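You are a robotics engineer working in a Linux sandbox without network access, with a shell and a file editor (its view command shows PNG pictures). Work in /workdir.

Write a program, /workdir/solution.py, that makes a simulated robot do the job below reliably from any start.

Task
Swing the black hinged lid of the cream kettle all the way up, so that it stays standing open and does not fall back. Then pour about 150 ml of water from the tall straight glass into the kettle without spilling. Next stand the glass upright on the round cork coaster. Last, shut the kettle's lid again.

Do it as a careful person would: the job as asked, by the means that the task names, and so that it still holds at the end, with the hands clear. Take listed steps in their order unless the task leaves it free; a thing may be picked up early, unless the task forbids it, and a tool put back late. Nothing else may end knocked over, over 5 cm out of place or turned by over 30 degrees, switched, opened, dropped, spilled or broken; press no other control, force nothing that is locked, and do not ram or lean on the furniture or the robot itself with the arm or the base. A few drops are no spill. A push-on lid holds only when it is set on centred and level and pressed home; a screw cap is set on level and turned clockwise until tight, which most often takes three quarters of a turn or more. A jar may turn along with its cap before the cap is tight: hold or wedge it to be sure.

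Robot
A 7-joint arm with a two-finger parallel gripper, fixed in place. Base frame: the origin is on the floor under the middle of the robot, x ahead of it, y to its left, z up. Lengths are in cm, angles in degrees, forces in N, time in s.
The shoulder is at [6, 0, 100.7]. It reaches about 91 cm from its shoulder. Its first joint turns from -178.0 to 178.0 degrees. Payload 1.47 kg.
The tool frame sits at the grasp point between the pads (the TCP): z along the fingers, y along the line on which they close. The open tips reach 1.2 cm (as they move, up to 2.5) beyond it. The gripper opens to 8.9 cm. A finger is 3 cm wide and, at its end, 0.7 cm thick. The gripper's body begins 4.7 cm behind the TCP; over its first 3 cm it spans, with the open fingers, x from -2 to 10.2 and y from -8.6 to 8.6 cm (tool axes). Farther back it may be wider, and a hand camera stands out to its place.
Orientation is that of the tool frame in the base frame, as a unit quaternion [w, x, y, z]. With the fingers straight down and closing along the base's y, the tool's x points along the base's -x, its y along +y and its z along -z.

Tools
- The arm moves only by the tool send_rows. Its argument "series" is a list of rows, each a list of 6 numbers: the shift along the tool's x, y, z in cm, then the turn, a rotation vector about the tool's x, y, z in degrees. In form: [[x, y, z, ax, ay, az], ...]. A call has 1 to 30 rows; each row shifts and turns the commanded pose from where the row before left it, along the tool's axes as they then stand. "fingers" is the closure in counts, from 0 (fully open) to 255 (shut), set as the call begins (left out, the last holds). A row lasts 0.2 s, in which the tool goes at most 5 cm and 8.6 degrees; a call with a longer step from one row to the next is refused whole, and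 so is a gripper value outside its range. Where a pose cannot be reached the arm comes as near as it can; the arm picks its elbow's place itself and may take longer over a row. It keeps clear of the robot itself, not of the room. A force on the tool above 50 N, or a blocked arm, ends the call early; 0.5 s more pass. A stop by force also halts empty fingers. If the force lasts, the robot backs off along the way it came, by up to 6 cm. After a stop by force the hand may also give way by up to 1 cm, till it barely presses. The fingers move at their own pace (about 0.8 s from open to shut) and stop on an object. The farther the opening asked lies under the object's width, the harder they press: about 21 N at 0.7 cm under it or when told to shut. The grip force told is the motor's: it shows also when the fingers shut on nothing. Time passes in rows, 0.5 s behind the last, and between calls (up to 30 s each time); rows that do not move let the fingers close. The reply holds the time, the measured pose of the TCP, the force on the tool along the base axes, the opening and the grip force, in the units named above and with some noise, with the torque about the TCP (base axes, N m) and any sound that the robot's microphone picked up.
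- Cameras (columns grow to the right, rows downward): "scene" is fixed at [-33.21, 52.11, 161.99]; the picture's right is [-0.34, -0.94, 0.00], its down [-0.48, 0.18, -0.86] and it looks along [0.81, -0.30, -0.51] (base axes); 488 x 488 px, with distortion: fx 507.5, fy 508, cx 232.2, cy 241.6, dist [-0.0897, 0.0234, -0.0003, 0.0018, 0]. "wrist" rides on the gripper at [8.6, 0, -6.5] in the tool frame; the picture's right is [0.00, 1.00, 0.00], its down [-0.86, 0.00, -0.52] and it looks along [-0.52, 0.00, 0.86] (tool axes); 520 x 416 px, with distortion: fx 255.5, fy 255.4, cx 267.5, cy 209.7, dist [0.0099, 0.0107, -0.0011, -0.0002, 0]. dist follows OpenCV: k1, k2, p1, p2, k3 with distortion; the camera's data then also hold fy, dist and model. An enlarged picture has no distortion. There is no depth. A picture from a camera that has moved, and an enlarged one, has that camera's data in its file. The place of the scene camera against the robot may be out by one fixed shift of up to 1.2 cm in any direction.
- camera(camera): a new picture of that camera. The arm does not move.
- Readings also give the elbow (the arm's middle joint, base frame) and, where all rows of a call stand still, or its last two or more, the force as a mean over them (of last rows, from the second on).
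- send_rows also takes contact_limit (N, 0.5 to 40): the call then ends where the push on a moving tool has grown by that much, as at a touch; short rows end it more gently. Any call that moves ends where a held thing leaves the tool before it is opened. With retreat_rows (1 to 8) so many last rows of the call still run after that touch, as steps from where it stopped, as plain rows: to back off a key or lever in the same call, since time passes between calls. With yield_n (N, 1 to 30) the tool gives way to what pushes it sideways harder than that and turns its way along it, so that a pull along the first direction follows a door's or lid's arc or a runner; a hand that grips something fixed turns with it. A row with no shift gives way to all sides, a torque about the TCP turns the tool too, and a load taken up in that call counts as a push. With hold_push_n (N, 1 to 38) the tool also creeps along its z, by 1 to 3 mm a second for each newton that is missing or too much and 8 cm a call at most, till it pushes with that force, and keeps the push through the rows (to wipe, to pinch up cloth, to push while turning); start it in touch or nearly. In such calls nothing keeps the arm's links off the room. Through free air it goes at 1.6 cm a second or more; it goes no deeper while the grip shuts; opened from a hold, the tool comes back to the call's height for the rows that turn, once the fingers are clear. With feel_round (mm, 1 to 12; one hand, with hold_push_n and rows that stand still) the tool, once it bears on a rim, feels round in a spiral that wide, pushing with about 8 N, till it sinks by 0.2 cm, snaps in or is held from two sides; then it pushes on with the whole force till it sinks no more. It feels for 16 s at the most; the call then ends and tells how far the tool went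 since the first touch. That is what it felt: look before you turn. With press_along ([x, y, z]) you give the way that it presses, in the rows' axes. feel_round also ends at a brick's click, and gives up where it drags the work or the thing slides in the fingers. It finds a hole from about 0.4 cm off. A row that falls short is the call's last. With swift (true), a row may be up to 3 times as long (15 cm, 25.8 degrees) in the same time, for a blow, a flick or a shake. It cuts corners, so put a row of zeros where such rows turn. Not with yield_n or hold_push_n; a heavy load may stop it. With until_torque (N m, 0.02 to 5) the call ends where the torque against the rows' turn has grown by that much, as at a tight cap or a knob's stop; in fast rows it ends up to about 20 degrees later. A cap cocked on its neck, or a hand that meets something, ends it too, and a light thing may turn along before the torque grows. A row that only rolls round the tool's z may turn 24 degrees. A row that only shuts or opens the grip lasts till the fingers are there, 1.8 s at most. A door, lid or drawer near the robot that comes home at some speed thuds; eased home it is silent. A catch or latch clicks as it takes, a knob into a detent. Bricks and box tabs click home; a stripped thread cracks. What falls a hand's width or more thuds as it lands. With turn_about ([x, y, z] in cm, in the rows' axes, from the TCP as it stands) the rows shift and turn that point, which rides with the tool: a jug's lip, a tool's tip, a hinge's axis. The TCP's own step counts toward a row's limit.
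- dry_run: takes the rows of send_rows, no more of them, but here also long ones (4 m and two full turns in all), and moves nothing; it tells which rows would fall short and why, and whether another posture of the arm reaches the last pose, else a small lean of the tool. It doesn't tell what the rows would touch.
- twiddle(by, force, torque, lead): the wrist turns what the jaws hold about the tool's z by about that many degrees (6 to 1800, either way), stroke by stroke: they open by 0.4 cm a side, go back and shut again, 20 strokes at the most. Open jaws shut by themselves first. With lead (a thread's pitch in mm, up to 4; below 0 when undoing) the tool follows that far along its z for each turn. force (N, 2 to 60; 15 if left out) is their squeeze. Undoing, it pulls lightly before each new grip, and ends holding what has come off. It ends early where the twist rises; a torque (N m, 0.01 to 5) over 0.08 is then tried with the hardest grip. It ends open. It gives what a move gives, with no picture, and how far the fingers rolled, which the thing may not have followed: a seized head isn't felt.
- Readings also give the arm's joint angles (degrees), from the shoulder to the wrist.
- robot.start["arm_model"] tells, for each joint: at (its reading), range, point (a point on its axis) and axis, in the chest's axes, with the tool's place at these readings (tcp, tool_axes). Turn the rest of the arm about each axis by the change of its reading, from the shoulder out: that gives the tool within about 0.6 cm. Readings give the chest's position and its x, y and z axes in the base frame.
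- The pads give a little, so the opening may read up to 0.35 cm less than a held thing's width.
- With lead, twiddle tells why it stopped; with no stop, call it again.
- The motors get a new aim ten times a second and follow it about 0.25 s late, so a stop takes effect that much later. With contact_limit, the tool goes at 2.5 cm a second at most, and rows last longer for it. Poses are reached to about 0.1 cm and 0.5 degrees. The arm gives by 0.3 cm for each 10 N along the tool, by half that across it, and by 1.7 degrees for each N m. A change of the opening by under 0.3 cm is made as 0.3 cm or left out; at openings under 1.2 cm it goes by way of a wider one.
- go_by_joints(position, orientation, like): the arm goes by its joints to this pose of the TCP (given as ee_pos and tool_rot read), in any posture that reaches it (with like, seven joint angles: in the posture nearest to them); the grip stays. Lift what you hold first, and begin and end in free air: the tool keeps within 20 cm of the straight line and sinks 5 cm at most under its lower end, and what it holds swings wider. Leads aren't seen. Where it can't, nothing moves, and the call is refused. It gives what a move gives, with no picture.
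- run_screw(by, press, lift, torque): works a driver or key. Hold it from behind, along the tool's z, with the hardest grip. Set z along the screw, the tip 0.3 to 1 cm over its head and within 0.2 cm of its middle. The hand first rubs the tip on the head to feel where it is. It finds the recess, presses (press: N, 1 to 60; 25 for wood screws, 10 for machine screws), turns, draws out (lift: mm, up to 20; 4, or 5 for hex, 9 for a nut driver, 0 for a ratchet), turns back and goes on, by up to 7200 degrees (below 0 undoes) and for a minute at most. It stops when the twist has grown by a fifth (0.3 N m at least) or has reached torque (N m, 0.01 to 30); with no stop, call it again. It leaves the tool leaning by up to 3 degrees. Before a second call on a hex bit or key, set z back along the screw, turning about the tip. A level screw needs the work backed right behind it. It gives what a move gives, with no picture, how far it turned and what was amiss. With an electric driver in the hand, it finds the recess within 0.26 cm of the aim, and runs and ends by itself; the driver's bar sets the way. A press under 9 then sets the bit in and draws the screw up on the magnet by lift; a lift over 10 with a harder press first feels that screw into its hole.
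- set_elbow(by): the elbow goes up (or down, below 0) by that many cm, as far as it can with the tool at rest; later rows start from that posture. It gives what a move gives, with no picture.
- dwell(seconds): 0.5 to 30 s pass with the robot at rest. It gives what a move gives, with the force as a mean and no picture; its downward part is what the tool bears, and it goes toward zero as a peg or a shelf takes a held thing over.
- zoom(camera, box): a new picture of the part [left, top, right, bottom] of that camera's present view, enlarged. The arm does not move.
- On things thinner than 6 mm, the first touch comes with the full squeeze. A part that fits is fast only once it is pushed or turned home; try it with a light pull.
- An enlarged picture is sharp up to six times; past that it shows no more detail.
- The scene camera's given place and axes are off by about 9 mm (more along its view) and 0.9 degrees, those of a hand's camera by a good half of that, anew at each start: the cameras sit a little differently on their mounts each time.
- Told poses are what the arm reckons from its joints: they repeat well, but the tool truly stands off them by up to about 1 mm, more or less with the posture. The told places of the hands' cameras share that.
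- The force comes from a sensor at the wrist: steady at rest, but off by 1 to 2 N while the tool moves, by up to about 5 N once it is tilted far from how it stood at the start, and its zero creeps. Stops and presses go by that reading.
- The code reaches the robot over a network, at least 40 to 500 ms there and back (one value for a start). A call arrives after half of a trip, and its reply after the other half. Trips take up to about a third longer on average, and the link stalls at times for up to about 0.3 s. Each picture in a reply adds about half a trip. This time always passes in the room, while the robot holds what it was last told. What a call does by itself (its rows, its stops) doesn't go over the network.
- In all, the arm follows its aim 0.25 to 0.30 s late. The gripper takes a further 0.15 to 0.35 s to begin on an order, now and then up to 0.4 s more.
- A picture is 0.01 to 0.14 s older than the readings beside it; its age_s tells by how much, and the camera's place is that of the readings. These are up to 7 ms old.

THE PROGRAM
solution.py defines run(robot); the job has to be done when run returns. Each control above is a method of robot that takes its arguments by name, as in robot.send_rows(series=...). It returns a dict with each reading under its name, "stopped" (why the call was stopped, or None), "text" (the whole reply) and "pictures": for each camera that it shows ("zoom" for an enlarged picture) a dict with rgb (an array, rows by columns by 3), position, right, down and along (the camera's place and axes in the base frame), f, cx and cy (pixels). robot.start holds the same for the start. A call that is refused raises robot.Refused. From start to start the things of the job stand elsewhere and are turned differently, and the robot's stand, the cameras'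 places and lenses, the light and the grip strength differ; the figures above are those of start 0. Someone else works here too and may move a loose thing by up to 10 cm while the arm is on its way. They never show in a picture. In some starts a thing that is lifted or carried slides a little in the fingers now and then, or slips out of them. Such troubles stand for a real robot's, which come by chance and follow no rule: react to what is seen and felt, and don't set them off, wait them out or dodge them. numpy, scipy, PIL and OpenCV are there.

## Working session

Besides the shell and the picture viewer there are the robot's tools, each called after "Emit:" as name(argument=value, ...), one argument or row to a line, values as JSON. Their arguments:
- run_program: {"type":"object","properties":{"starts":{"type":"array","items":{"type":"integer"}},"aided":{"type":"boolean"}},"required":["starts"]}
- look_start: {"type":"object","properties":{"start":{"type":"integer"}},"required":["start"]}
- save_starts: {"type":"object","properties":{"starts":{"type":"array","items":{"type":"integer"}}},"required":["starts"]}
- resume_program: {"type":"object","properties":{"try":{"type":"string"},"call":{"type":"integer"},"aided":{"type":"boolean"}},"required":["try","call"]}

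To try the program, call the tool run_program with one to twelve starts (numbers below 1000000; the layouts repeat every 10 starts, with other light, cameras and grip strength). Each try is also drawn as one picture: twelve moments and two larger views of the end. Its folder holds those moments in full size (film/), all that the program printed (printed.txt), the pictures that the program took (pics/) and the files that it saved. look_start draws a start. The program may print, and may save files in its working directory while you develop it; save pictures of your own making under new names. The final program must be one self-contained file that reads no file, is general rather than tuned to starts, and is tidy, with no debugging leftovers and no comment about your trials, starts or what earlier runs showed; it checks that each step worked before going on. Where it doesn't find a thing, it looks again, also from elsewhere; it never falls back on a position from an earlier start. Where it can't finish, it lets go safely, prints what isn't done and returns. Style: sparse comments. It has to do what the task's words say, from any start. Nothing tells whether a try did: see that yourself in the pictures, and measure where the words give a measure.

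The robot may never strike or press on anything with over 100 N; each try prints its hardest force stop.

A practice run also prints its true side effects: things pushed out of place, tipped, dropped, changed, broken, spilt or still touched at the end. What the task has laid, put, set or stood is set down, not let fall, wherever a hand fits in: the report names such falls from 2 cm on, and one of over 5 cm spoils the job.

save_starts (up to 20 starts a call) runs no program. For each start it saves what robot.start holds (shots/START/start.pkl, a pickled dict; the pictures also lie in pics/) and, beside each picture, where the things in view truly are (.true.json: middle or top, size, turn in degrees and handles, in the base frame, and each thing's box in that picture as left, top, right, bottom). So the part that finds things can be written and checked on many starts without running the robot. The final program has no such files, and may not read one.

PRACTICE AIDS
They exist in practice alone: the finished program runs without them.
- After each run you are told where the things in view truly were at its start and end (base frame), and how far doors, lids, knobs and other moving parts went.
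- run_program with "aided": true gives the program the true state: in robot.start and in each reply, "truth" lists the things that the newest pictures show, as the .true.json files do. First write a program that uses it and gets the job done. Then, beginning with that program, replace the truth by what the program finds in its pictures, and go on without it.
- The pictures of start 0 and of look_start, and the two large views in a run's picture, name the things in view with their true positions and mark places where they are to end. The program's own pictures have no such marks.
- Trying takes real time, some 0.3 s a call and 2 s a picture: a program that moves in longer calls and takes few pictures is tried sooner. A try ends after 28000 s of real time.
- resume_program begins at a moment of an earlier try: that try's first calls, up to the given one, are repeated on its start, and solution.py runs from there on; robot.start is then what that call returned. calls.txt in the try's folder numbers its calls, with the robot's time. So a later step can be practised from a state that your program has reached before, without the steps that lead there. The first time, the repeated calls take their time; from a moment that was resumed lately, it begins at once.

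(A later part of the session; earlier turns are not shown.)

View /workdir/pics/m_scene0.png

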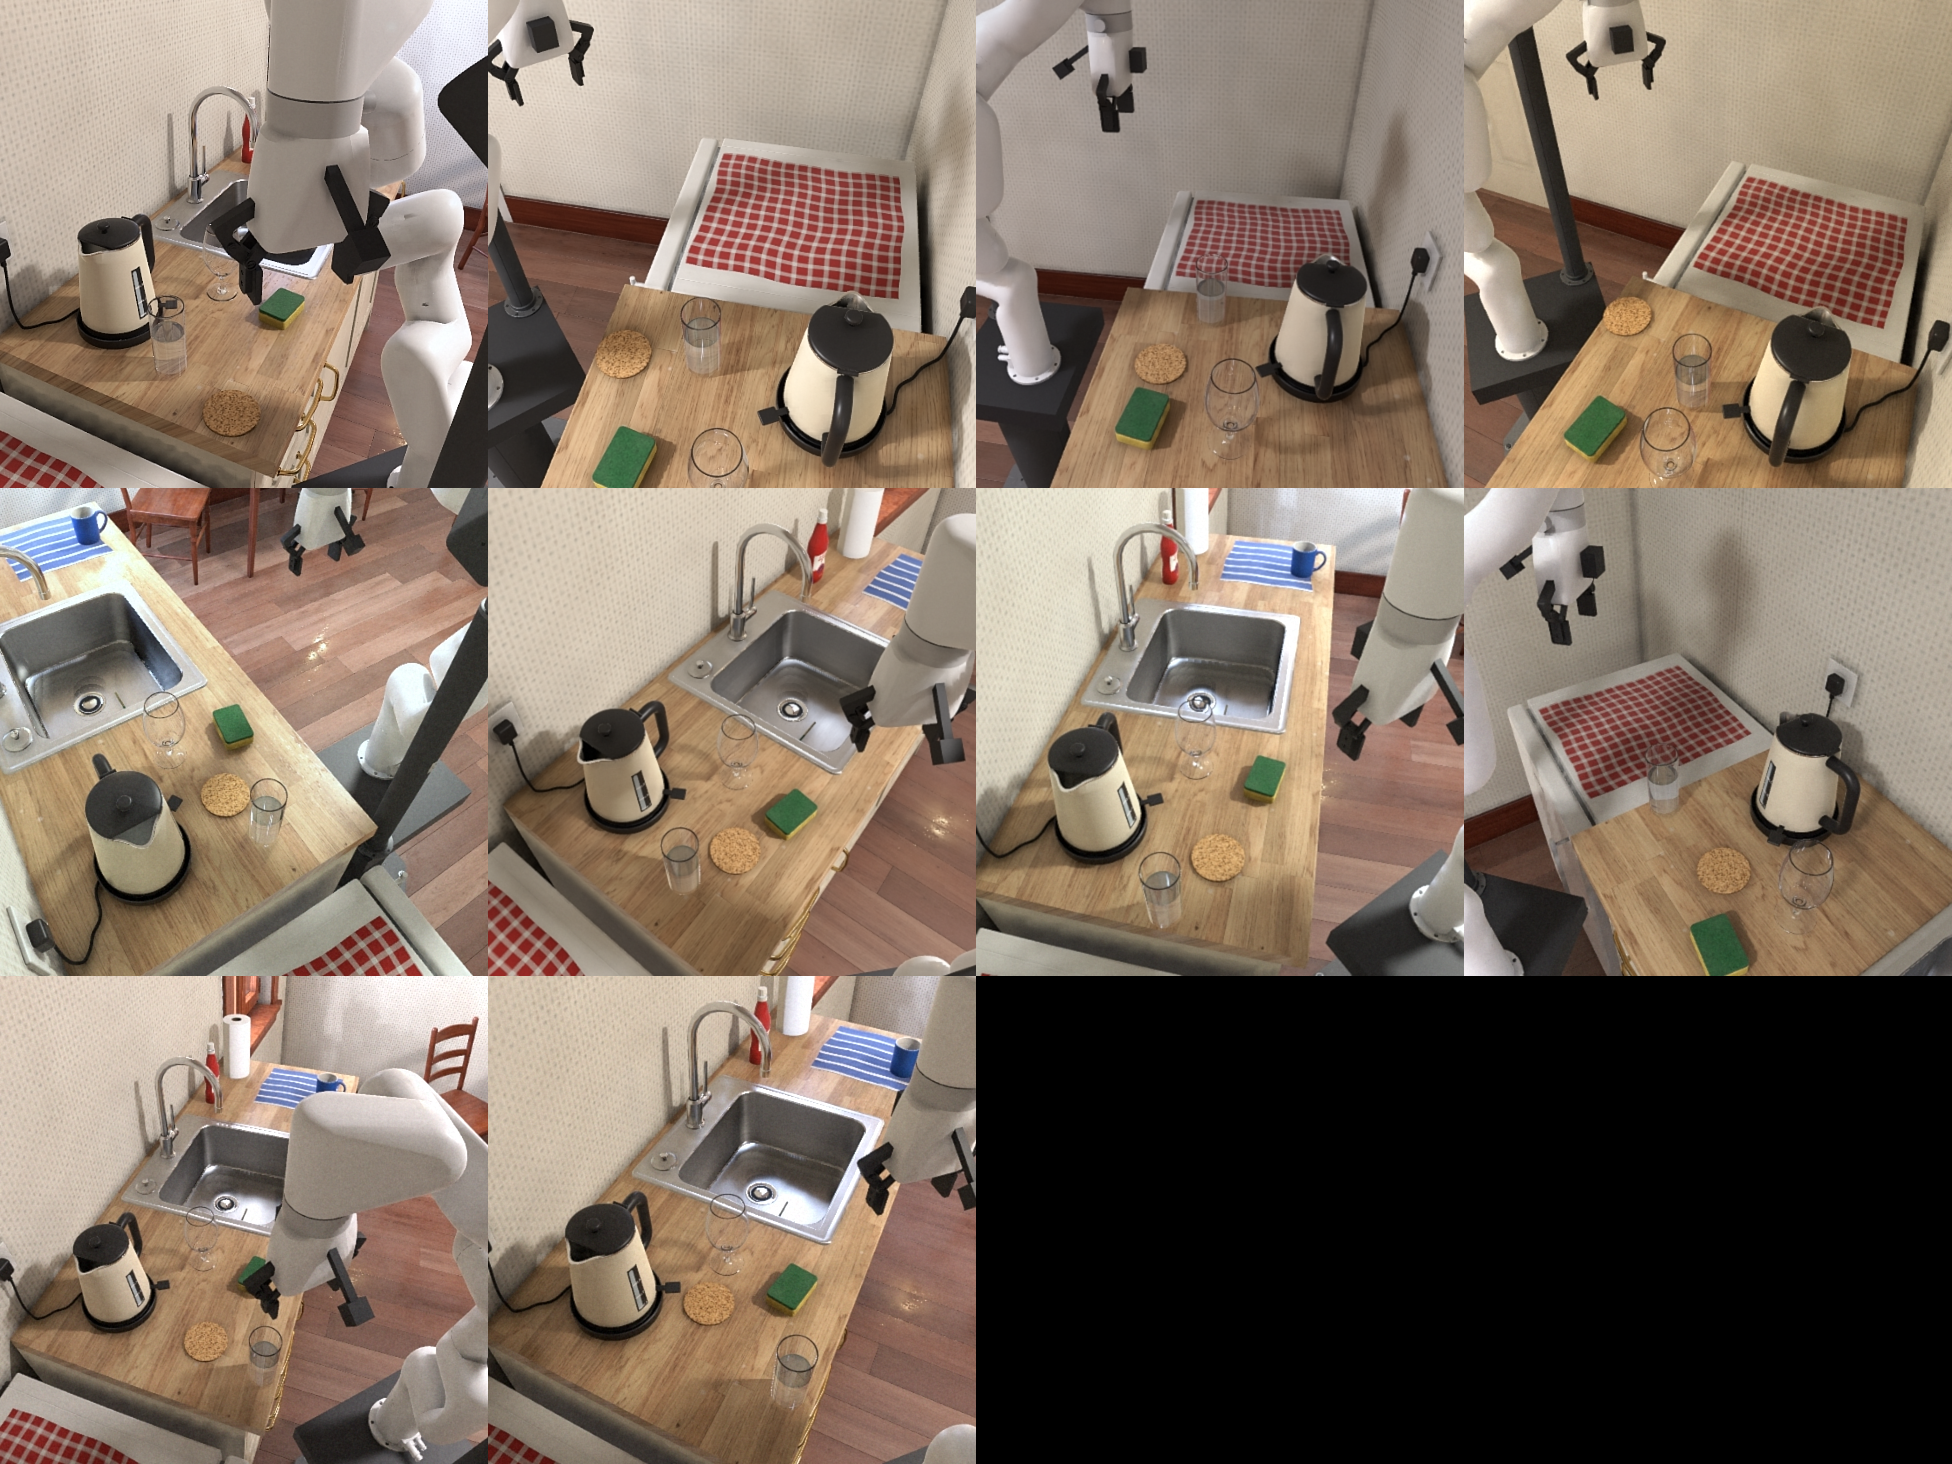

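View /workdir/pics/m_wrist0.png

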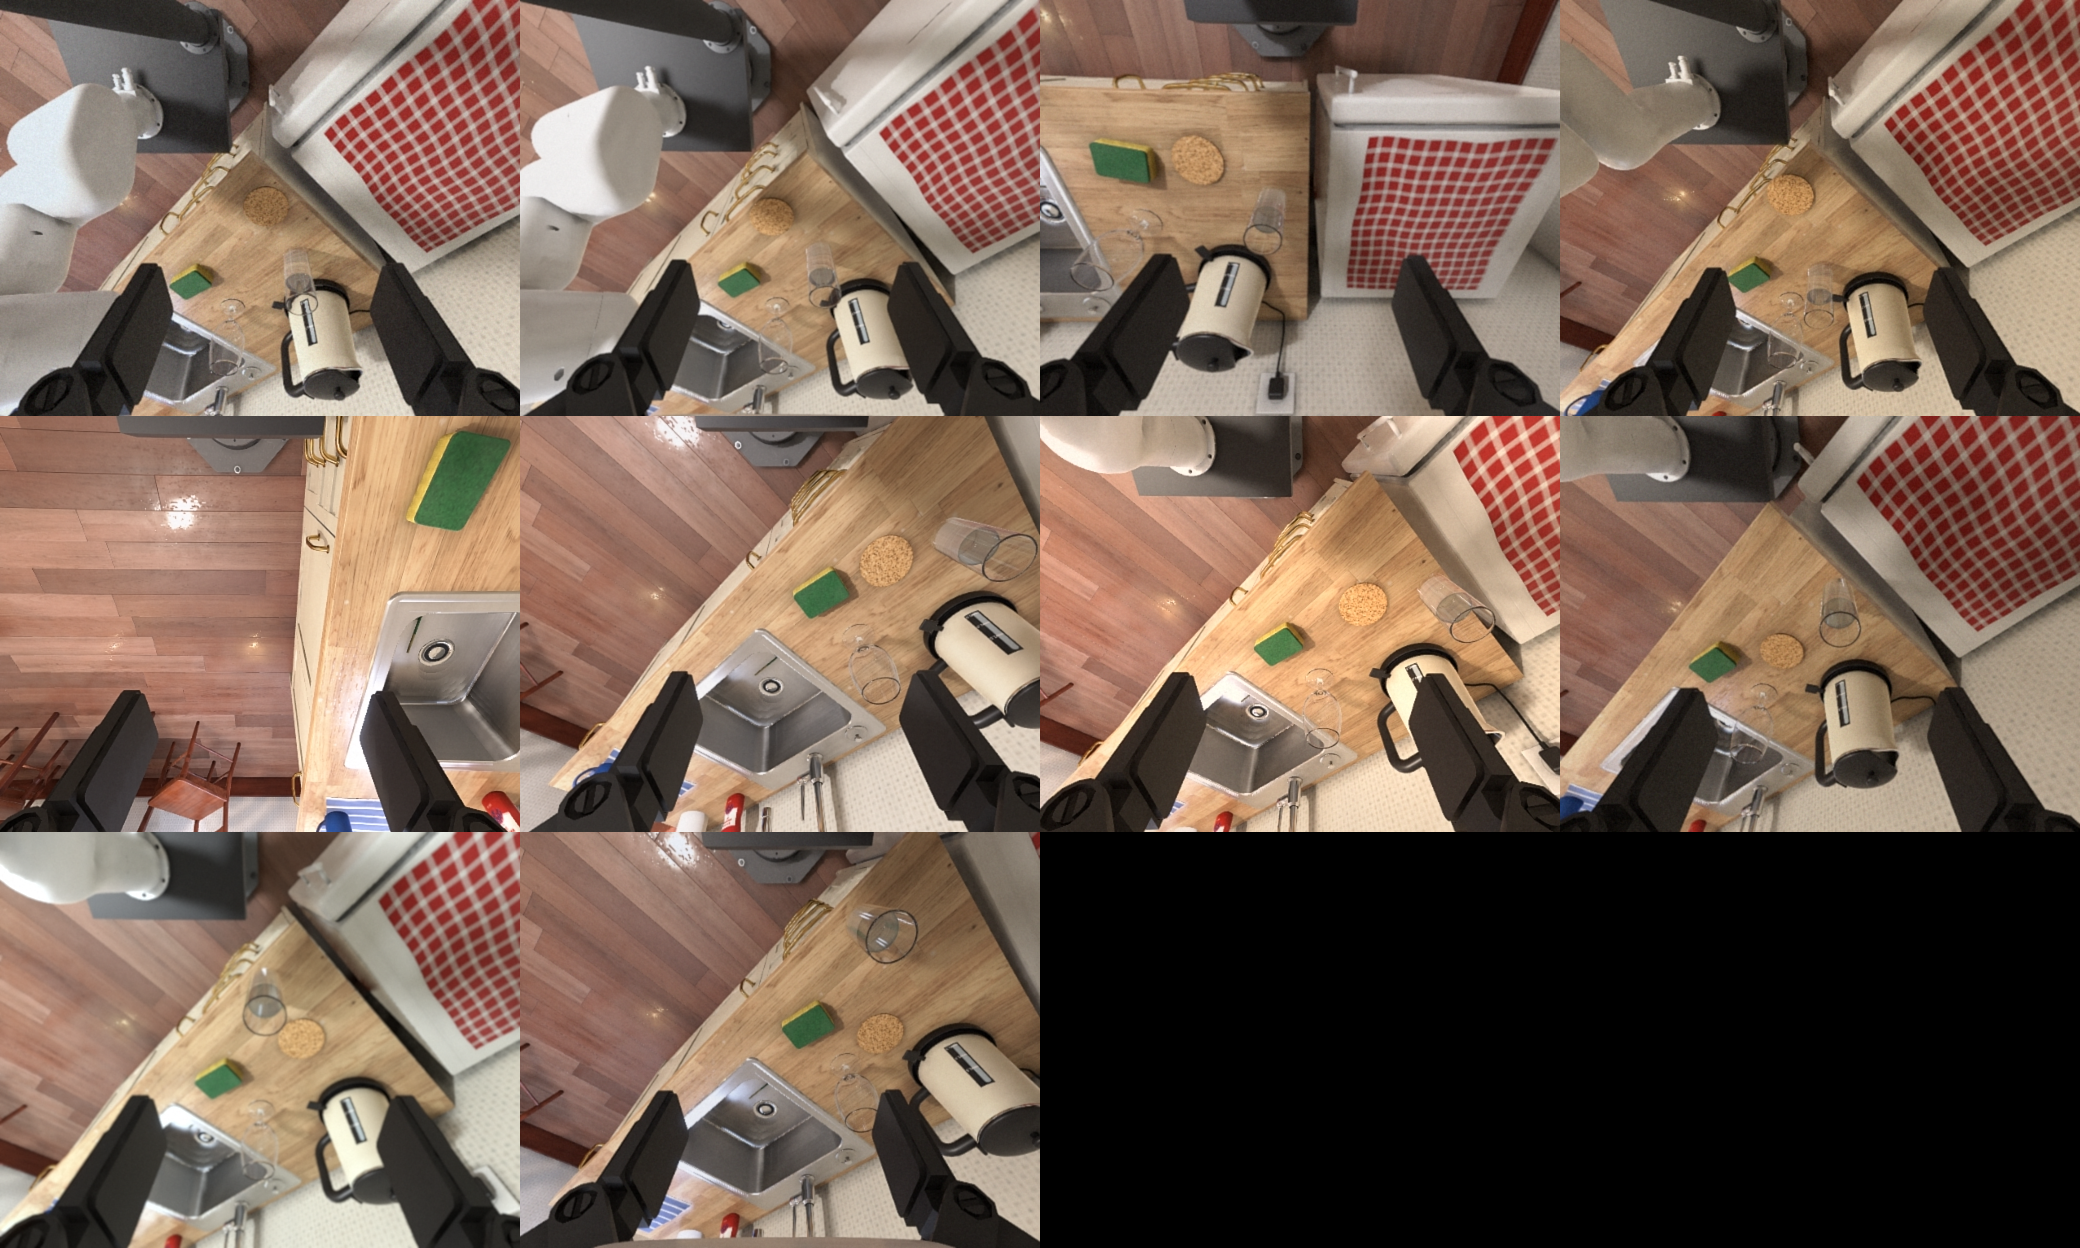

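View /workdir/pics/m_scene1.png

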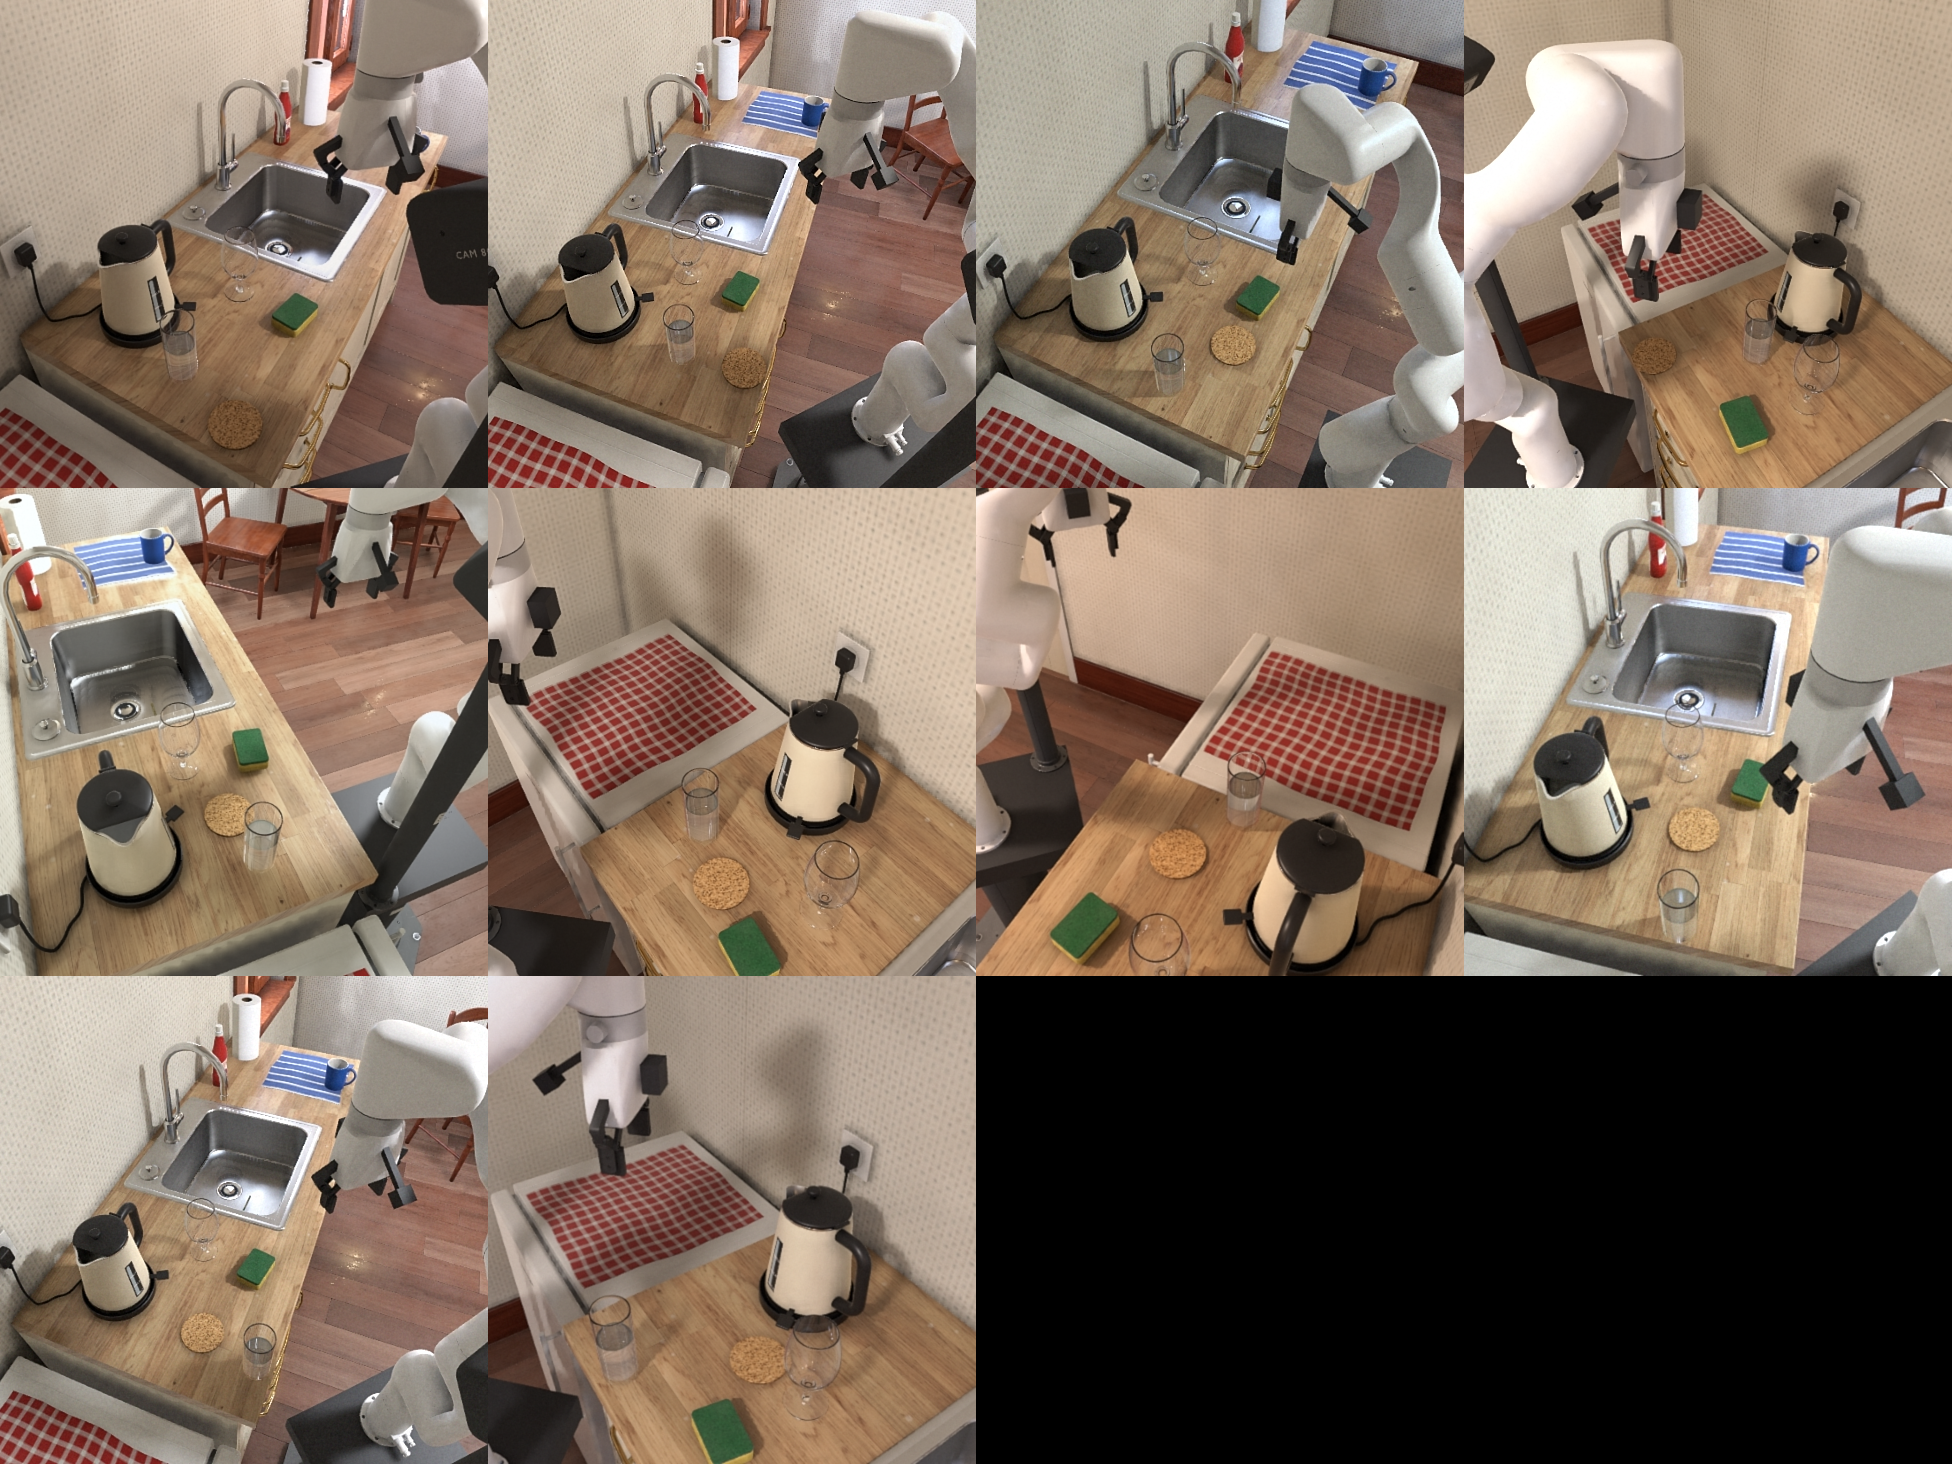

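```bash
cd /workdir; python3 -c "
import pickle, json, numpy as np
for s in range(20):
    d=pickle.load(open(f'shots/{s}/start.pkl','rb'))
    T={}
    for c in ['scene','wrist']:
      for th in json.load(open(f'shots/{s}/pics/000_{c}.true.json'))['things']: T[th['name']]=th
    k=T['kettle']; a=np.radians(k['yaw']); o=np.array(T['kettle lid']['centre'][:2])
    R=np.array([[np.cos(a),np.sin(a)],[-np.sin(a),np.cos(a)]])
    f=lambda p: np.round(R@(np.array(p[:2])-o),1)
    print(s,k['yaw'],'shoulder',f([6,0]),'glass',f(T['tall glass']['centre']),'coaster',f(T['coaster']['top']),[ (n,f(T[n]['centre'])) for n in T if n in('sponge','used goblet')], 'knob',f(T['kettle lid']['handles'][0]),'piv',f(T['kettle lid']['pivot']), 'cam',f(d['pictures']['scene']['position']), d['pictures']['scene']['position'][2], set(T)-{'sponge','used goblet','kettle','kettle lid','coaster','tall glass'})
"
```

```text
0 -45.0 shoulder [ -2.3 -65.6] glass [ -7.7 -16.8] coaster [-12.5 -31.6] [] knob [-1.6 -0.1] piv [ 5.9 -0.1] cam [-66.8 -56.5] 161.99 set()
1 -45.0 shoulder [  2.7 -70.6] glass [ -4.2 -22.5] coaster [ -3.  -36.9] [] knob [-1.7  0. ] piv [5.8 0. ] cam [47.9 -8. ] 178.95 set()
2 -90.0 shoulder [ -6.6 -63.9] glass [-10.9 -21.6] coaster [  3.2 -29.8] [] knob [-1.7 -0.1] piv [ 5.8 -0.1] cam [ 62.7 -14.8] 163.14 set()
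3 -45.0 shoulder [ -2.3 -65.6] glass [  3.4 -17.7] coaster [ -7.8 -37.5] [] knob [-1.6 -0.1] piv [ 5.9 -0.1] cam [46.4  1.3] 175.64 set()
4 0.0 shoulder [ -0.5 -64.9] glass [ -7.6 -22.3] coaster [  3.3 -20.2] [('sponge', array([ 16.5, -30.1])), ('used goblet', array([ 18. , -15.1]))] knob [-1.6 -0.1] piv [ 5.9 -0.1] cam [-37.1   3.5] 177.43 set()
5 -45.0 shoulder [ -2.3 -65.6] glass [ -7.2 -21.5] coaster [  3.5 -25.5] [('sponge', array([ 16.5, -30.1])), ('used goblet', array([ 18. , -15.1]))] knob [-1.6 -0.1] piv [ 5.9 -0.1] cam [-33.3 -49.7] 180.91 set()
6 -45.0 shoulder [  2.7 -70.6] glass [-15.2 -16.9] coaster [ -2.9 -23.8] [] knob [-1.7  0. ] piv [5.8 0. ] cam [-51.8 -32. ] 176.73 set()
7 -45.0 shoulder [ -7.4 -65.6] glass [-15.6 -22.1] coaster [  3.9 -20.4] [] knob [-1.7 -0. ] piv [ 5.7 -0.1] cam [ 45.  -52.6] 167.59 set()
8 -45.0 shoulder [ -2.3 -70.6] glass [ -7.1 -38.3] coaster [ -3.9 -24. ] [] knob [-1.6 -0.1] piv [ 5.7 -0.1] cam [-48.3 -46.1] 181.24 set()
9 -45.0 shoulder [ -7.4 -65.6] glass [ -3.6 -37.4] coaster [  7.1 -16.5] [('sponge', array([ 16.3, -30.1]))] knob [-1.7 -0. ] piv [ 5.7 -0.1] cam [-45.8 -45.1] 180.7 set()
10 -45.0 shoulder [ -2.3 -65.6] glass [ -7.7 -16.8] coaster [-12.5 -31.6] [('sponge', array([ 16.5, -30.1])), ('used goblet', array([ 18. , -15.1]))] knob [-1.6 -0.1] piv [ 5.9 -0.1] cam [-53.5 -56.1] 169.79 set()
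11 -45.0 shoulder [  2.7 -70.6] glass [ -4.2 -22.5] coaster [ -3.  -36.9] [('sponge', array([ 16.4, -30. ]))] knob [-1.7  0. ] piv [5.8 0. ] cam [-47.3 -45.8] 178.94 set()Traceback (most recent call last):
  File "<string>", line 11, in <module>
    print(s,k['yaw'],'shoulder',f([6,0]),'glass',f(T['tall glass']['centre']),'coaster',f(T['coaster']['top']),[ (n,f(T[n]['centre'])) for n in T if n in('sponge','used goblet')], 'knob',f(T['kettle lid']['handles'][0]),'piv',f(T['kettle lid']['pivot']), 'cam',f(d['pictures']['scene']['position']), d['pictures']['scene']['position'][2], set(T)-{'sponge','used goblet','kettle','kettle lid','coaster','tall glass'})
                                                                                          ~~~~~~~~~~~~^^^^^^^
KeyError: 'top'
```

```bash
mkdir -p /workdir/dev; cd /workdir; cat > dev/base.py <<'EOF'
import numpy as np, cv2, pickle, time
from scipy.spatial.transform import Rotation as Rot, Slerp

UP = np.array([0., 0., 1.])
def unit(v):
    v = np.asarray(v, float); return v / np.linalg.norm(v)
def rot(axis, deg):
    return Rot.from_rotvec(unit(axis) * np.radians(deg)).as_matrix()
def q2R(q): return Rot.from_quat([q[1], q[2], q[3], q[0]]).as_matrix()
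def R2q(R):
    x, y, z, w = Rot.from_matrix(R).as_quat(); return [float(w), float(x), float(y), float(z)]
def frame(z, xhint):
    z = unit(z); y = unit(np.cross(z, xhint)); return np.column_stack([np.cross(y, z), y, z])

class Arm:
    def __init__(s, robot):
        s.robot = robot; s.take(robot.start); s.sync()
    def take(s, r):
        s.r = r
        if 'ee_pos' in r:
            s.mp = np.array(r['ee_pos'], float); s.mR = q2R(r['tool_rot'])
        return r
    def sync(s): s.p, s.R = s.mp.copy(), s.mR.copy()
    def follow(s, poses, **kw):
        rows = []; p, R = s.p, s.R
        for q, Q in poses:
            rows.append([*map(float, R.T @ (q - p)), *map(float, np.degrees(Rot.from_matrix(R.T @ Q).as_rotvec()))]); p, R = q, Q
        for i in range(0, len(rows), 30):
            r = s.take(s.robot.send_rows(series=rows[i:i + 30], **kw))
            if r['stopped']:
                print('STOPPED', r['stopped']); s.sync(); return r
        s.p, s.R = p, R
        return r
    def line(s, p, R=None, step=3., turn=6.):
        R = s.R if R is None else R; p = np.asarray(p, float)
        rv = Rot.from_matrix(s.R.T @ R).as_rotvec()
        n = max(1, int(np.ceil(max(np.linalg.norm(p - s.p) / step, np.degrees(np.linalg.norm(rv)) / turn))))
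        return [(s.p + (p - s.p) * t, s.R @ Rot.from_rotvec(rv * t).as_matrix()) for t in np.arange(1, n + 1) / n]
    def move(s, p, R=None, step=3., turn=6., **kw):
        return s.follow(s.line(p, R, step, turn), **kw)
    def joints(s, p, R, like=None):
        kw = {} if like is None else {'like': [float(a) for a in like]}
        r = s.take(s.robot.go_by_joints(position=[float(a) for a in p], orientation=R2q(R), **kw)); s.sync(); return r
    def err(s):
        return np.round(s.mp - s.p, 2), np.round(np.degrees(Rot.from_matrix(s.mR @ s.R.T).as_rotvec()), 2)
CAMP = np.array([8.6, 0, -6.5]); CAMA = unit([-0.516, 0, 0.857])
def look_pose(target, dist, az, el):
    """tool pose whose camera looks at target along azimuth az (deg), el degrees below level; camera on the robot's side/top"""
    h = np.array([np.cos(np.radians(az)), np.sin(np.radians(az)), 0])
    a = h * np.cos(np.radians(el)) - UP * np.sin(np.radians(el))
    up = h * np.sin(np.radians(el)) + UP * np.cos(np.radians(el))
    return a, up
def truth(r): return {t['name']: t for t in r.get('truth', [])}
EOF
cat > dev/e1.py <<'EOF'
def run(robot):
    A = Arm(robot); T = truth(robot.start)
    lid = T['kettle lid']; c = np.array(lid['centre']); ex = unit(np.array(lid['pivot']) - c); ey = np.cross(UP, ex)
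    # tool down, camera on the robot's side
    R = frame(-UP, -ey)
    r = A.move(c - ey * 18 + UP * 20, R); print(r['text']); print(list(r.keys()), list(r['pictures'].keys()), A.err())
    r = A.move(c - ey * 4 + UP * 10, R); print(r['text'], A.err())
    r = robot.zoom(camera='wrist', box=[130, 80, 400, 296]); print(r['text'], {k: v for k, v in r['pictures']['zoom'].items() if k != 'rgb'}, r['pictures']['zoom']['rgb'].shape)
    for i in range(4):
        r = robot.dwell(seconds=2); print(r['t'], r['wrist_force'], r['wrist_torque'])
    for i in range(3):
        r = robot.dwell(seconds=10); print(r['t'], r['wrist_force'], r['wrist_torque'])
    print(r['text'])
    r = A.move(c - ey * 12 + UP * 14, R)
    R2 = frame(ey * np.cos(.3) - UP * np.sin(.3), UP)
    # roll half a turn first so that the camera is on top
    R1 = frame(-UP, ey)
    r = A.joints(c - ey * 12 + UP * 14, R1); print(r['text'])
    R2 = frame(ey + UP * .15, UP)
    r = A.move(c - ey * 10 + UP * 8, frame(ey - UP * .2, UP)); print(r['text'], A.err())
    r = A.move(c - ey * 10 + UP * 1, frame(ey + UP * .0, UP)); print(r['text'], A.err())
    r = robot.zoom(camera='wrist', box=[130, 80, 400, 296])
    r = robot.camera(camera='scene')
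    r = robot.zoom(camera='scene', box=[60, 200, 260, 400])
    r = robot.zoom(camera='scene', box=[120, 290, 220, 390])
    r = robot.zoom(camera='scene', box=[70, 190, 170, 290])
EOF
cat dev/base.py dev/e1.py > solution.py
```

```text
(no output)
```

Emit:
run_program(
  starts=[0],
  aided=true,
)

```text
start 0: the program crashed; ended at 52 s after 12 calls; force stops 0; side effects: none; picture: runs/002_start0/film.png
truly, at the start (base frame, cm): kettle lid middle [54.0, 44.8, 112.5], turned to -0.0 degrees (shut 0.0, open 82.0); tall glass middle [36.7, 38.4, 98.5], turned 17.0 degrees; kettle middle [56.0, 42.8, 102.4], turned -45.0 degrees; coaster top [22.8, 31.3, 91.6], turned 143.0 degrees
truly, at the end (base frame, cm): kettle lid middle [54.0, 44.8, 112.5], turned to -0.0 degrees (shut 0.0, open 82.0); tall glass middle [36.7, 38.4, 98.5], turned 17.0 degrees; kettle middle [56.0, 42.8, 102.4], turned -45.0 degrees; coaster top [22.8, 31.3, 91.6], turned 143.0 degrees; kettle switch middle [50.8, 34.2, 94.8], turned to 0.0 degrees (shut 0.0, open 14.0); used goblet middle [56.1, 21.4, 99.5], turned -135.0 degrees; coaster middle [22.8, 31.3, 91.3], turned 143.0 degrees; kettle base middle [53.7, 45.0, 92.1], turned -45.0 degrees; sponge middle [44.4, 11.9, 92.6]; kettle base plug middle [59.2, 66.3, 110.0], turned -45.0 degrees
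truly, parts that move: kettle lid turns from 0 (shut) to 82 (open) degrees: -0 at the start, -0 to -0 on the way, -0 at the end; kettle switch turns from 0 (shut) to 14 (open) degrees: 0 at the start, 0 to 0 on the way, 0 at the end
proached as far as the arm can', "joints allow a turn about the tool's z of", 'chest position', 'chest axes', 'truth', 'pictures'] [] (array([-11.83,  -0.18,   0.04]), array([  0.34,  -0.23, -13.71]))
t: 6.6
ee_pos: [41.36, 39.21, 122.62]
tool_rot: [0.003, -0.264, 0.965, 0.002]
wrist_force: [0.0, -0.1, 0.1]
wrist_torque: [0.0, 0.0, 0.0]
width: 8.89
grasp_force: 0.1
joint angles: [-117.8, -34.9, 133.5, 26.8, 30.0, 123.3, -171.5]
elbow: [18.61, 15.7, 122.71]
joints allow a turn about the tool's z of: [350.0, 0.0]
chest position: [-0.0, -0.0, 100.71]
chest axes: [[1.0, 0.0, 0.0], [0.0, 1.0, 0.0], [0.0, 0.0, 1.0]] (array([-9.78, -2.8 ,  0.12]), array([  0.34,  -0.23, -13.71]))
1.93 times; it has an f, cx and cy of its own {'position': array([ 33.9 ,  34.8 , 128.98]), 'right': array([-0.5096,  0.8604,  0.0031]), 'down': array([0.7349, 0.4333, 0.5217]), 'along': array([ 0.4477,  0.2682, -0.8531]), 'f': 494.1, 'cx': 264.6, 'cy': 250.0, 'age_s': 0.051} (417, 520, 3)
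9.8 [0.0, 0.0, -0.1] [-0.01, 0.0, 0.0]
12.6 [-0.1, -0.1, -0.1] [0.01, -0.01, 0.0]
15.4 [0.1, -0.1, -0.1] [0.0, 0.01, 0.0]
18.1 [0.0, -0.1, -0.1] [0.01, 0.0, 0.0]
28.9 [0.0, -0.1, -0.3] [0.0, 0.01, 0.0]
39.7 [0.0, -0.1, -0.1] [0.0, -0.01, 0.0]
50.5 [0.0, 0.0, -0.3] [-0.01, -0.01, 0.0]
t: 50.5
ee_pos: [41.34, 39.24, 122.63]
tool_rot: [0.003, -0.264, 0.965, 0.002]
wrist_force: [0.0, 0.0, -0.3]
mean force: [-0.06, -0.13, -0.15]
wrist_torque: [-0.01, -0.01, 0.0]
width: 8.89
grasp_force: 0.0
joint angles: [-117.7, -34.8, 133.4, 27.0, 30.0, 123.2, -171.5]
elbow: [18.48, 15.68, 122.71]
chest position: [-0.0, -0.0, 100.71]
chest axes: [[1.0, 0.0, 0.0], [0.0, 1.0, 0.0], [0.0, 0.0, 1.0]]
Traceback (most recent call last):
  File "solution.py", line 71, in run
    r = A.joints(c - ey * 12 + UP * 14, R1); print(r['text'])
  File "solution.py", line 43, in joints
    r = s.take(s.robot.go_by_joints(position=[float(a) for a in p], orientation=R2q(R), **kw)); s.sync(); return r
               ~~~~~~~~~~~~~~~~~~~~^^^^^^^^^^^^^^^^^^^^^^^^^^^^^^^^^^^^^^^^^^^^^^^^^^^^^^^^^^
Refused: it found no way there; nothing moved
```

```bash
cd /workdir; ls -R runs/002_start0 | head -50; cat runs/002_start0/calls.txt | cut -c1-300; head -20 runs/002_start0/printed.txt | cut -c1-700
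```

```text
runs/002_start0:
calls.txt
film
film.png
pics
printed.txt
solution.py

runs/002_start0/film:
00_0s.png
01_7s.png
02_7s.png
03_13s.png
04_18s.png
05_18s.png
06_29s.png
07_29s.png
08_40s.png
09_50s.png
10_50s.png
11_52s.png

runs/002_start0/pics:
000_scene.json
000_scene.png
000_wrist.json
000_wrist.png
004_zoom.json
004_zoom.png
1 4.5 s send_rows
2 6.6 s send_rows
3 6.8 s zoom
4 9.8 s dwell
5 12.6 s dwell
6 15.4 s dwell
7 18.1 s dwell
8 28.9 s dwell
9 39.7 s dwell
10 50.5 s dwell
11 51.9 s send_rows
t: 4.5
ee_pos: [29.29, 32.05, 132.54]
tool_rot: [0.003, -0.264, 0.965, 0.002]
wrist_force: [-0.2, -0.2, 0.2]
wrist_torque: [0.03, -0.03, 0.0]
width: 8.89
grasp_force: 0.0
joint angles: [-109.7, -22.1, 133.2, 21.9, 25.3, 139.4, -165.1]
elbow: [14.5, 12.22, 126.49]
out of reach, approached as far as the arm can: row 10 (row 10: the arm is stretched; short by 3.0 cm and 3.0 degrees)
joints allow a turn about the tool's z of: [340.0, -10.0]
chest position: [-0.0, -0.0, 100.71]
chest axes: [[1.0, 0.0, 0.0], [0.0, 1.0, 0.0], [0.0, 0.0, 1.0]]
['stopped', 'text', 't', 'ee_pos', 'tool_rot', 'wrist_force', 'wrist_torque', 'width', 'grasp_force', 'joint angles', 'elbow', 'out of reach, approached as far as the arm can', "joints allow a turn about the tool's z of", 'chest position', 'chest axes', 'truth', 'pictures'] [] (array([-11.83,  -0.18,   0.04]), array([  0.34,  -0.23, -13.71]))
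t: 6.6
ee_pos: [41.36, 39.21, 122.62]
tool_rot: [0.003, -0.264, 0.965, 0.002]
wrist_force: [0.0, -0.1, 0.1]
wrist_torque: [0.0, 0.0, 0.0]
width: 8.89
```

```bash
cd /workdir; cat > dev/kin.py <<'EOF'
class Kin:
    def __init__(s, start):
        m = start['arm_model']
        s.q0 = np.array(m['at'], float); s.lo, s.hi = np.array(m['range'], float).T
        C = np.array(start['chest axes'], float).T; o = np.array(start['chest position'], float)
        s.pt = np.array(m['point']) @ C.T + o; s.ax = np.array([unit(C @ a) for a in m['axis']])
        s.tcp = C @ np.array(m['tcp']) + o; s.R0 = C @ np.array(m['tool_axes']).T
        s.K = [np.cross(np.eye(3), a) for a in s.ax]
    def fk(s, q):
        R = np.eye(3); t = np.zeros(3); pts = np.empty((7, 3)); axs = np.empty((7, 3))
        for i, a in enumerate(np.radians(q - s.q0)):
            pts[i] = R @ s.pt[i] + t; axs[i] = R @ s.ax[i]
            R = R @ (np.eye(3) + np.sin(a) * s.K[i] + (1 - np.cos(a)) * s.K[i] @ s.K[i])
            t = pts[i] - R @ s.pt[i]
        return R @ s.tcp + t, R @ s.R0, pts, axs
    def ik(s, p, R, q, rest=None, its=60):
        q = np.array(q, float)
        for i in range(its):
            P, Q, pts, axs = s.fk(q)
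            e = np.r_[(p - P) / 30, cv2.Rodrigues(R @ Q.T)[0].ravel()]
            J = np.vstack([np.cross(axs, P - pts).T / 30, axs.T])
            Ji = J.T @ np.linalg.inv(J @ J.T + 1e-3 * np.eye(6))
            dq = np.degrees(Ji @ e)
            if rest is not None and i < its - 15:
                dq += 0.3 * (np.eye(7) - Ji @ J) @ (rest - q)
            elif np.abs(e).max() < 2e-3: return q
            q = np.clip(q + dq / max(1, np.abs(dq).max() / 20), s.lo + 3, s.hi - 3)
        return None
EOF
cat > dev/t1.py <<'EOF'
exec(open('dev/base.py').read()); exec(open('dev/kin.py').read())
import json
np.set_printoptions(precision=1, suppress=True, linewidth=200)
for s in [0,8]:
    d=pickle.load(open(f'shots/{s}/start.pkl','rb')); K=Kin(d)
    T={}
    for c in ['scene','wrist']:
      for th in json.load(open(f'shots/{s}/pics/000_{c}.true.json'))['things']: T.setdefault(th['name'],th)
    if s==0:
        p,R,pts,axs=K.fk(np.zeros(7)); print(p,R,pts,axs)
        print(K.fk(np.array([-117.7, -34.8, 133.4, 27.0, 30.0, 123.2, -171.5]))[0])
    lid = T['kettle lid']; c = np.array(lid['centre']); ex = unit(np.array(lid['pivot']) - c); ey = np.cross(UP, ex)
    g=np.array(T['tall glass']['centre'])
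    def show(name,p,R):
        az=np.degrees(np.arctan2(*(p-R[:,2]*25-[6,0,0])[1::-1]))
        out=[]
        for seed in ([az,20,0,90,0,0,0],[az,20,0,90,60,40,-60],[az,20,0,90,-60,40,60],[az,20,0,90,150,60,-150],[az,20,0,90,-150,60,150]):
            seed=np.array(seed,float); q=K.ik(p,R,seed,seed)
            if q is not None and not any(np.abs(q-o).max()<15 for o in out): out.append(q)
        print(name)
        for q in out:
            pts=K.fk(q)[2]; print('     ',q,'elbow',pts[3],'wrist',pts[5])
    for a in [0,30,60,90]:
        z=rot(UP,a)@ex
        show(f'glass az{a}',g+UP*1,frame(z,UP))
    for roll in [0,80]:
        show(f'pour {roll}',c-ex*9+UP*6,rot(ey,roll)@frame(ey,UP))
    for ang in [0,82]:
        piv=np.array(lid['pivot']); Q=rot(ey,ang)
        show(f'lid {ang}',piv+Q@(np.array(lid['handles'][0])-piv),Q@frame(ey-UP*.8,UP))
EOF
python3 dev/t1.py
```

```text
[ -4.1  -0.  188.9] [[-1.  0.  0.]
 [-0. -1. -0.]
 [ 0. -0.  1.]] [[  6.    0.  100.7]
 [  6.    0.  100.7]
 [  6.    0.  130. ]
 [ 11.2   0.  130. ]
 [  3.5   0.  164.3]
 [  3.5   0.  164.3]
 [ -4.1  -0.  174. ]] [[ 0.  0.  1.]
 [-0.  1.  0.]
 [-0.  0.  1.]
 [-0.  1. -0.]
 [ 0. -0.  1.]
 [-0.  1.  0.]
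 [ 0. -0.  1.]]
[ 41.4  39.2 122.6]
glass az0
      [130.1  72.2 -76.3  97.8 -18.4  82.6 105.5] elbow [ -8.3  24.9 108.5] wrist [ 14.2  50.9 101.5]
      [ 96.8  39.2 -22.8  93.5 -56.9 107.4 131.2] elbow [  5.4  22.4 120.4] wrist [ 15.4  52.1 104.5]
      [ 74.7  37.5   6.4  92.2 -68.1 118.9 136.5] elbow [ 11.2  21.3 120.8] wrist [ 15.7  52.4 105. ]
glass az30
      [153.7  95.1 -88.9 131.4   7.9  38.1  85.7] elbow [-17.8  17.6  98. ] wrist [10.9 37.8 98.9]
      [100.1  48.6 -24.4 100.7 107.7 -80.2 -36.4] elbow [  3.7  25.1 116.5] wrist [14.2 49.4 93.4]
      [ 91.2  16.8  -9.9 124.6 -82.4  92.4 141.2] elbow [  6.6  13.4 127.3] wrist [ 11.7  40.5 105.4]
      [-51.4 -86.8  96.1  93.2 172.  -51.7 -82. ] elbow [ -8.2  26.1 101.8] wrist [15.  52.3 98.4]
glass az60
      [ 89.   29.8 -10.  137.6  67.4 -80.4  -9.9] elbow [  7.2  19.  123.6] wrist [12.5 33.6 92. ]
      [  76.3   -2.2   -1.5  148.3 -115.1   74.1  149.6] elbow [  7.1   3.9 130.2] wrist [ 13.7  28.6 106.1]
glass az90
      [ 60.9  22.2  -2.6 155.8  14.2 -87.8   0.5] elbow [ 13.9  13.8 125.9] wrist [19.1 21.1 91.9]
      [  66.6  -13.4  -10.9  157.8 -165.8   55.9  169.3] elbow [  6.2  -2.  130.4] wrist [ 20.   20.2 107. ]
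pour 0
      [ 60.1  12.3  -3.5 119.7  18.3 -43.3 -12.8] elbow [ 11.9   9.7 128.2] wrist [ 28.9  35.2 111.1]
      [  48.5    2.3    2.8  107.2 -159.6   20.7  160.7] elbow [ 10.    5.  129.8] wrist [ 31.8  32.2 125.7]
pour 80
      [ 48.3  12.5  10.2 119.3  20.4 -44.   62.7] elbow [ 12.9   9.1 128.2] wrist [ 28.5  35.6 111.3]
lid 0
      [ 44.5   3.1  -0.1 108.5  -0.3  17.    0.4] elbow [ 10.9   4.8 129.7] wrist [ 35.6  29.1 124.3]
      [ 67.3   3.4 -23.2 108.5   3.3  17.1  -2.2] elbow [ 10.4   5.2 129.7] wrist [ 35.4  29.3 124.3]
      [ 21.9   3.4  22.9 108.5  -3.9  17.1   3. ] elbow [ 11.3   4.3 129.7] wrist [ 35.9  28.8 124.3]
lid 82
      [  6.9  11.5  16.1  97.6  92.1  59.  -24.9] elbow [ 16.5   2.7 128.4] wrist [ 48.7  16.4 124.8]
      [ 22.2  11.   -1.3  97.7  94.8  61.8 -25. ] elbow [ 16.    4.  128.5] wrist [ 48.6  16.4 124.8]
glass az0
      [164.4  83.5 -87.1 129.9  -4.2  80.7  96.4] elbow [-20.7  12.9 103.7] wrist [  2.9  38.7 100.3]
      [102.1  16.8 -12.2 123.8 -50.  115.4 148. ] elbow [  4.3  13.3 127.3] wrist [  5.4  41.2 106. ]
glass az30
      [123.9  34.1 -28.8 134.7 118.5 -82.6 -20.1] elbow [ -3.2  18.2 122.4] wrist [ 2.5 35.5 92.4]
      [ 97.6  -2.    2.6 148.2 -67.9 104.  148.9] elbow [  5.2   4.1 130.2] wrist [  0.7  29.2 106. ]
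      [-19.5 -84.3  96.4 126.5 172.  -50.7 -78.9] elbow [-19.8  14.6 103. ] wrist [ 3.8 40.2 98. ]
glass az60
      [124.7  20.8 -20.6 164.2  90.6 -82.7   3.6] elbow [ -1.   13.3 126.3] wrist [ 1.7 19.8 91.9]
      [ 91.1 -31.   10.5 174.  -90.1  83.2 143.7] elbow [  5.2 -10.7 128.5] wrist [  2.7  15.9 105.6]
      [  7.2 -87.9  96.2 152.1 172.  -21.2 -76.8] elbow [-23.7   1.5 101.2] wrist [-0.2 27.4 97.8]
glass az90
pour 0
      [ 60.8  20.7  -6.4 107.8  16.8 -39.2 -10.9] elbow [ 14.   13.  126.2] wrist [ 32.7  38.5 111. ]
      [118.5  58.  -91.9  97.  152.6  22.9 -95.1] elbow [ -1.2  24.2 116.4] wrist [ 28.4  42.9 119.2]
      [  29.    12.9   23.6   95.7 -156.6   19.8  152.6] elbow [ 14.8   7.2 128.2] wrist [ 36.1  35.  125.3]
      [  48.4   12.1    2.3   95.  -159.2   18.2  159.7] elbow [ 13.3   8.5 128.2] wrist [ 35.5  35.6 125.6]
pour 80
      [ 43.8  21.5  15.6 106.7  21.8 -41.   57.3] elbow [ 16.1  11.7 126.1] wrist [ 31.6  39.6 111.5]
      [112.9  33.  -74.1  92.9 170.7  14.6 -59.3] elbow [  4.   17.8 124.5] wrist [ 30.3  41.  124.3]
      [ -16.4   60.2   96.4  104.  -151.2   44.6  172. ] elbow [ 31.6  -2.1 115.8] wrist [ 39.   32.1 118.8]
lid 0
      [44.6 12.9 -0.2 96.1 -0.3 19.7  0.4] elbow [ 14.3   8.2 128.1] wrist [ 39.2  32.6 124.3]
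      [ 70.3  14.6 -28.5  95.6  16.3  20.6 -10.9] elbow [ 12.3  10.3 127.9] wrist [ 38.3  33.7 124.4]
      [ 19.1  14.6  27.9  95.6 -16.5  20.6  11.4] elbow [ 16.4   6.2 127.9] wrist [ 40.3  31.7 124.4]
      [105.7  48.6 -91.   90.   79.6  47.7 -41.3] elbow [  5.1  22.5 120.1] wrist [ 36.6  37.  125.7]
      [-16.8  48.3  90.7  90.  -79.6  47.6  41.7] elbow [ 28.4  -1.3 120.2] wrist [ 43.6  29.9 125.7]
lid 82
      [ -1.6  23.3  33.2  85.6  83.2  49.9 -21.7] elbow [ 21.7   2.4 125.9] wrist [ 52.   20.  124.3]
      [ 15.4  20.7  10.5  85.6  90.8  56.4 -22.1] elbow [ 20.4   4.9 126.3] wrist [ 52.   20.  124.3]
      [-27.1  76.3 101.4  90.5 -29.4  22.9  38. ] elbow [ 33.5  -8.3 108.6] wrist [ 53.8  19.1 117. ]
      [ 27.8  20.4  -5.6  85.8  95.5  60.5 -22.1] elbow [ 19.6   6.6 126.3] wrist [ 52.   20.  124.3]
```

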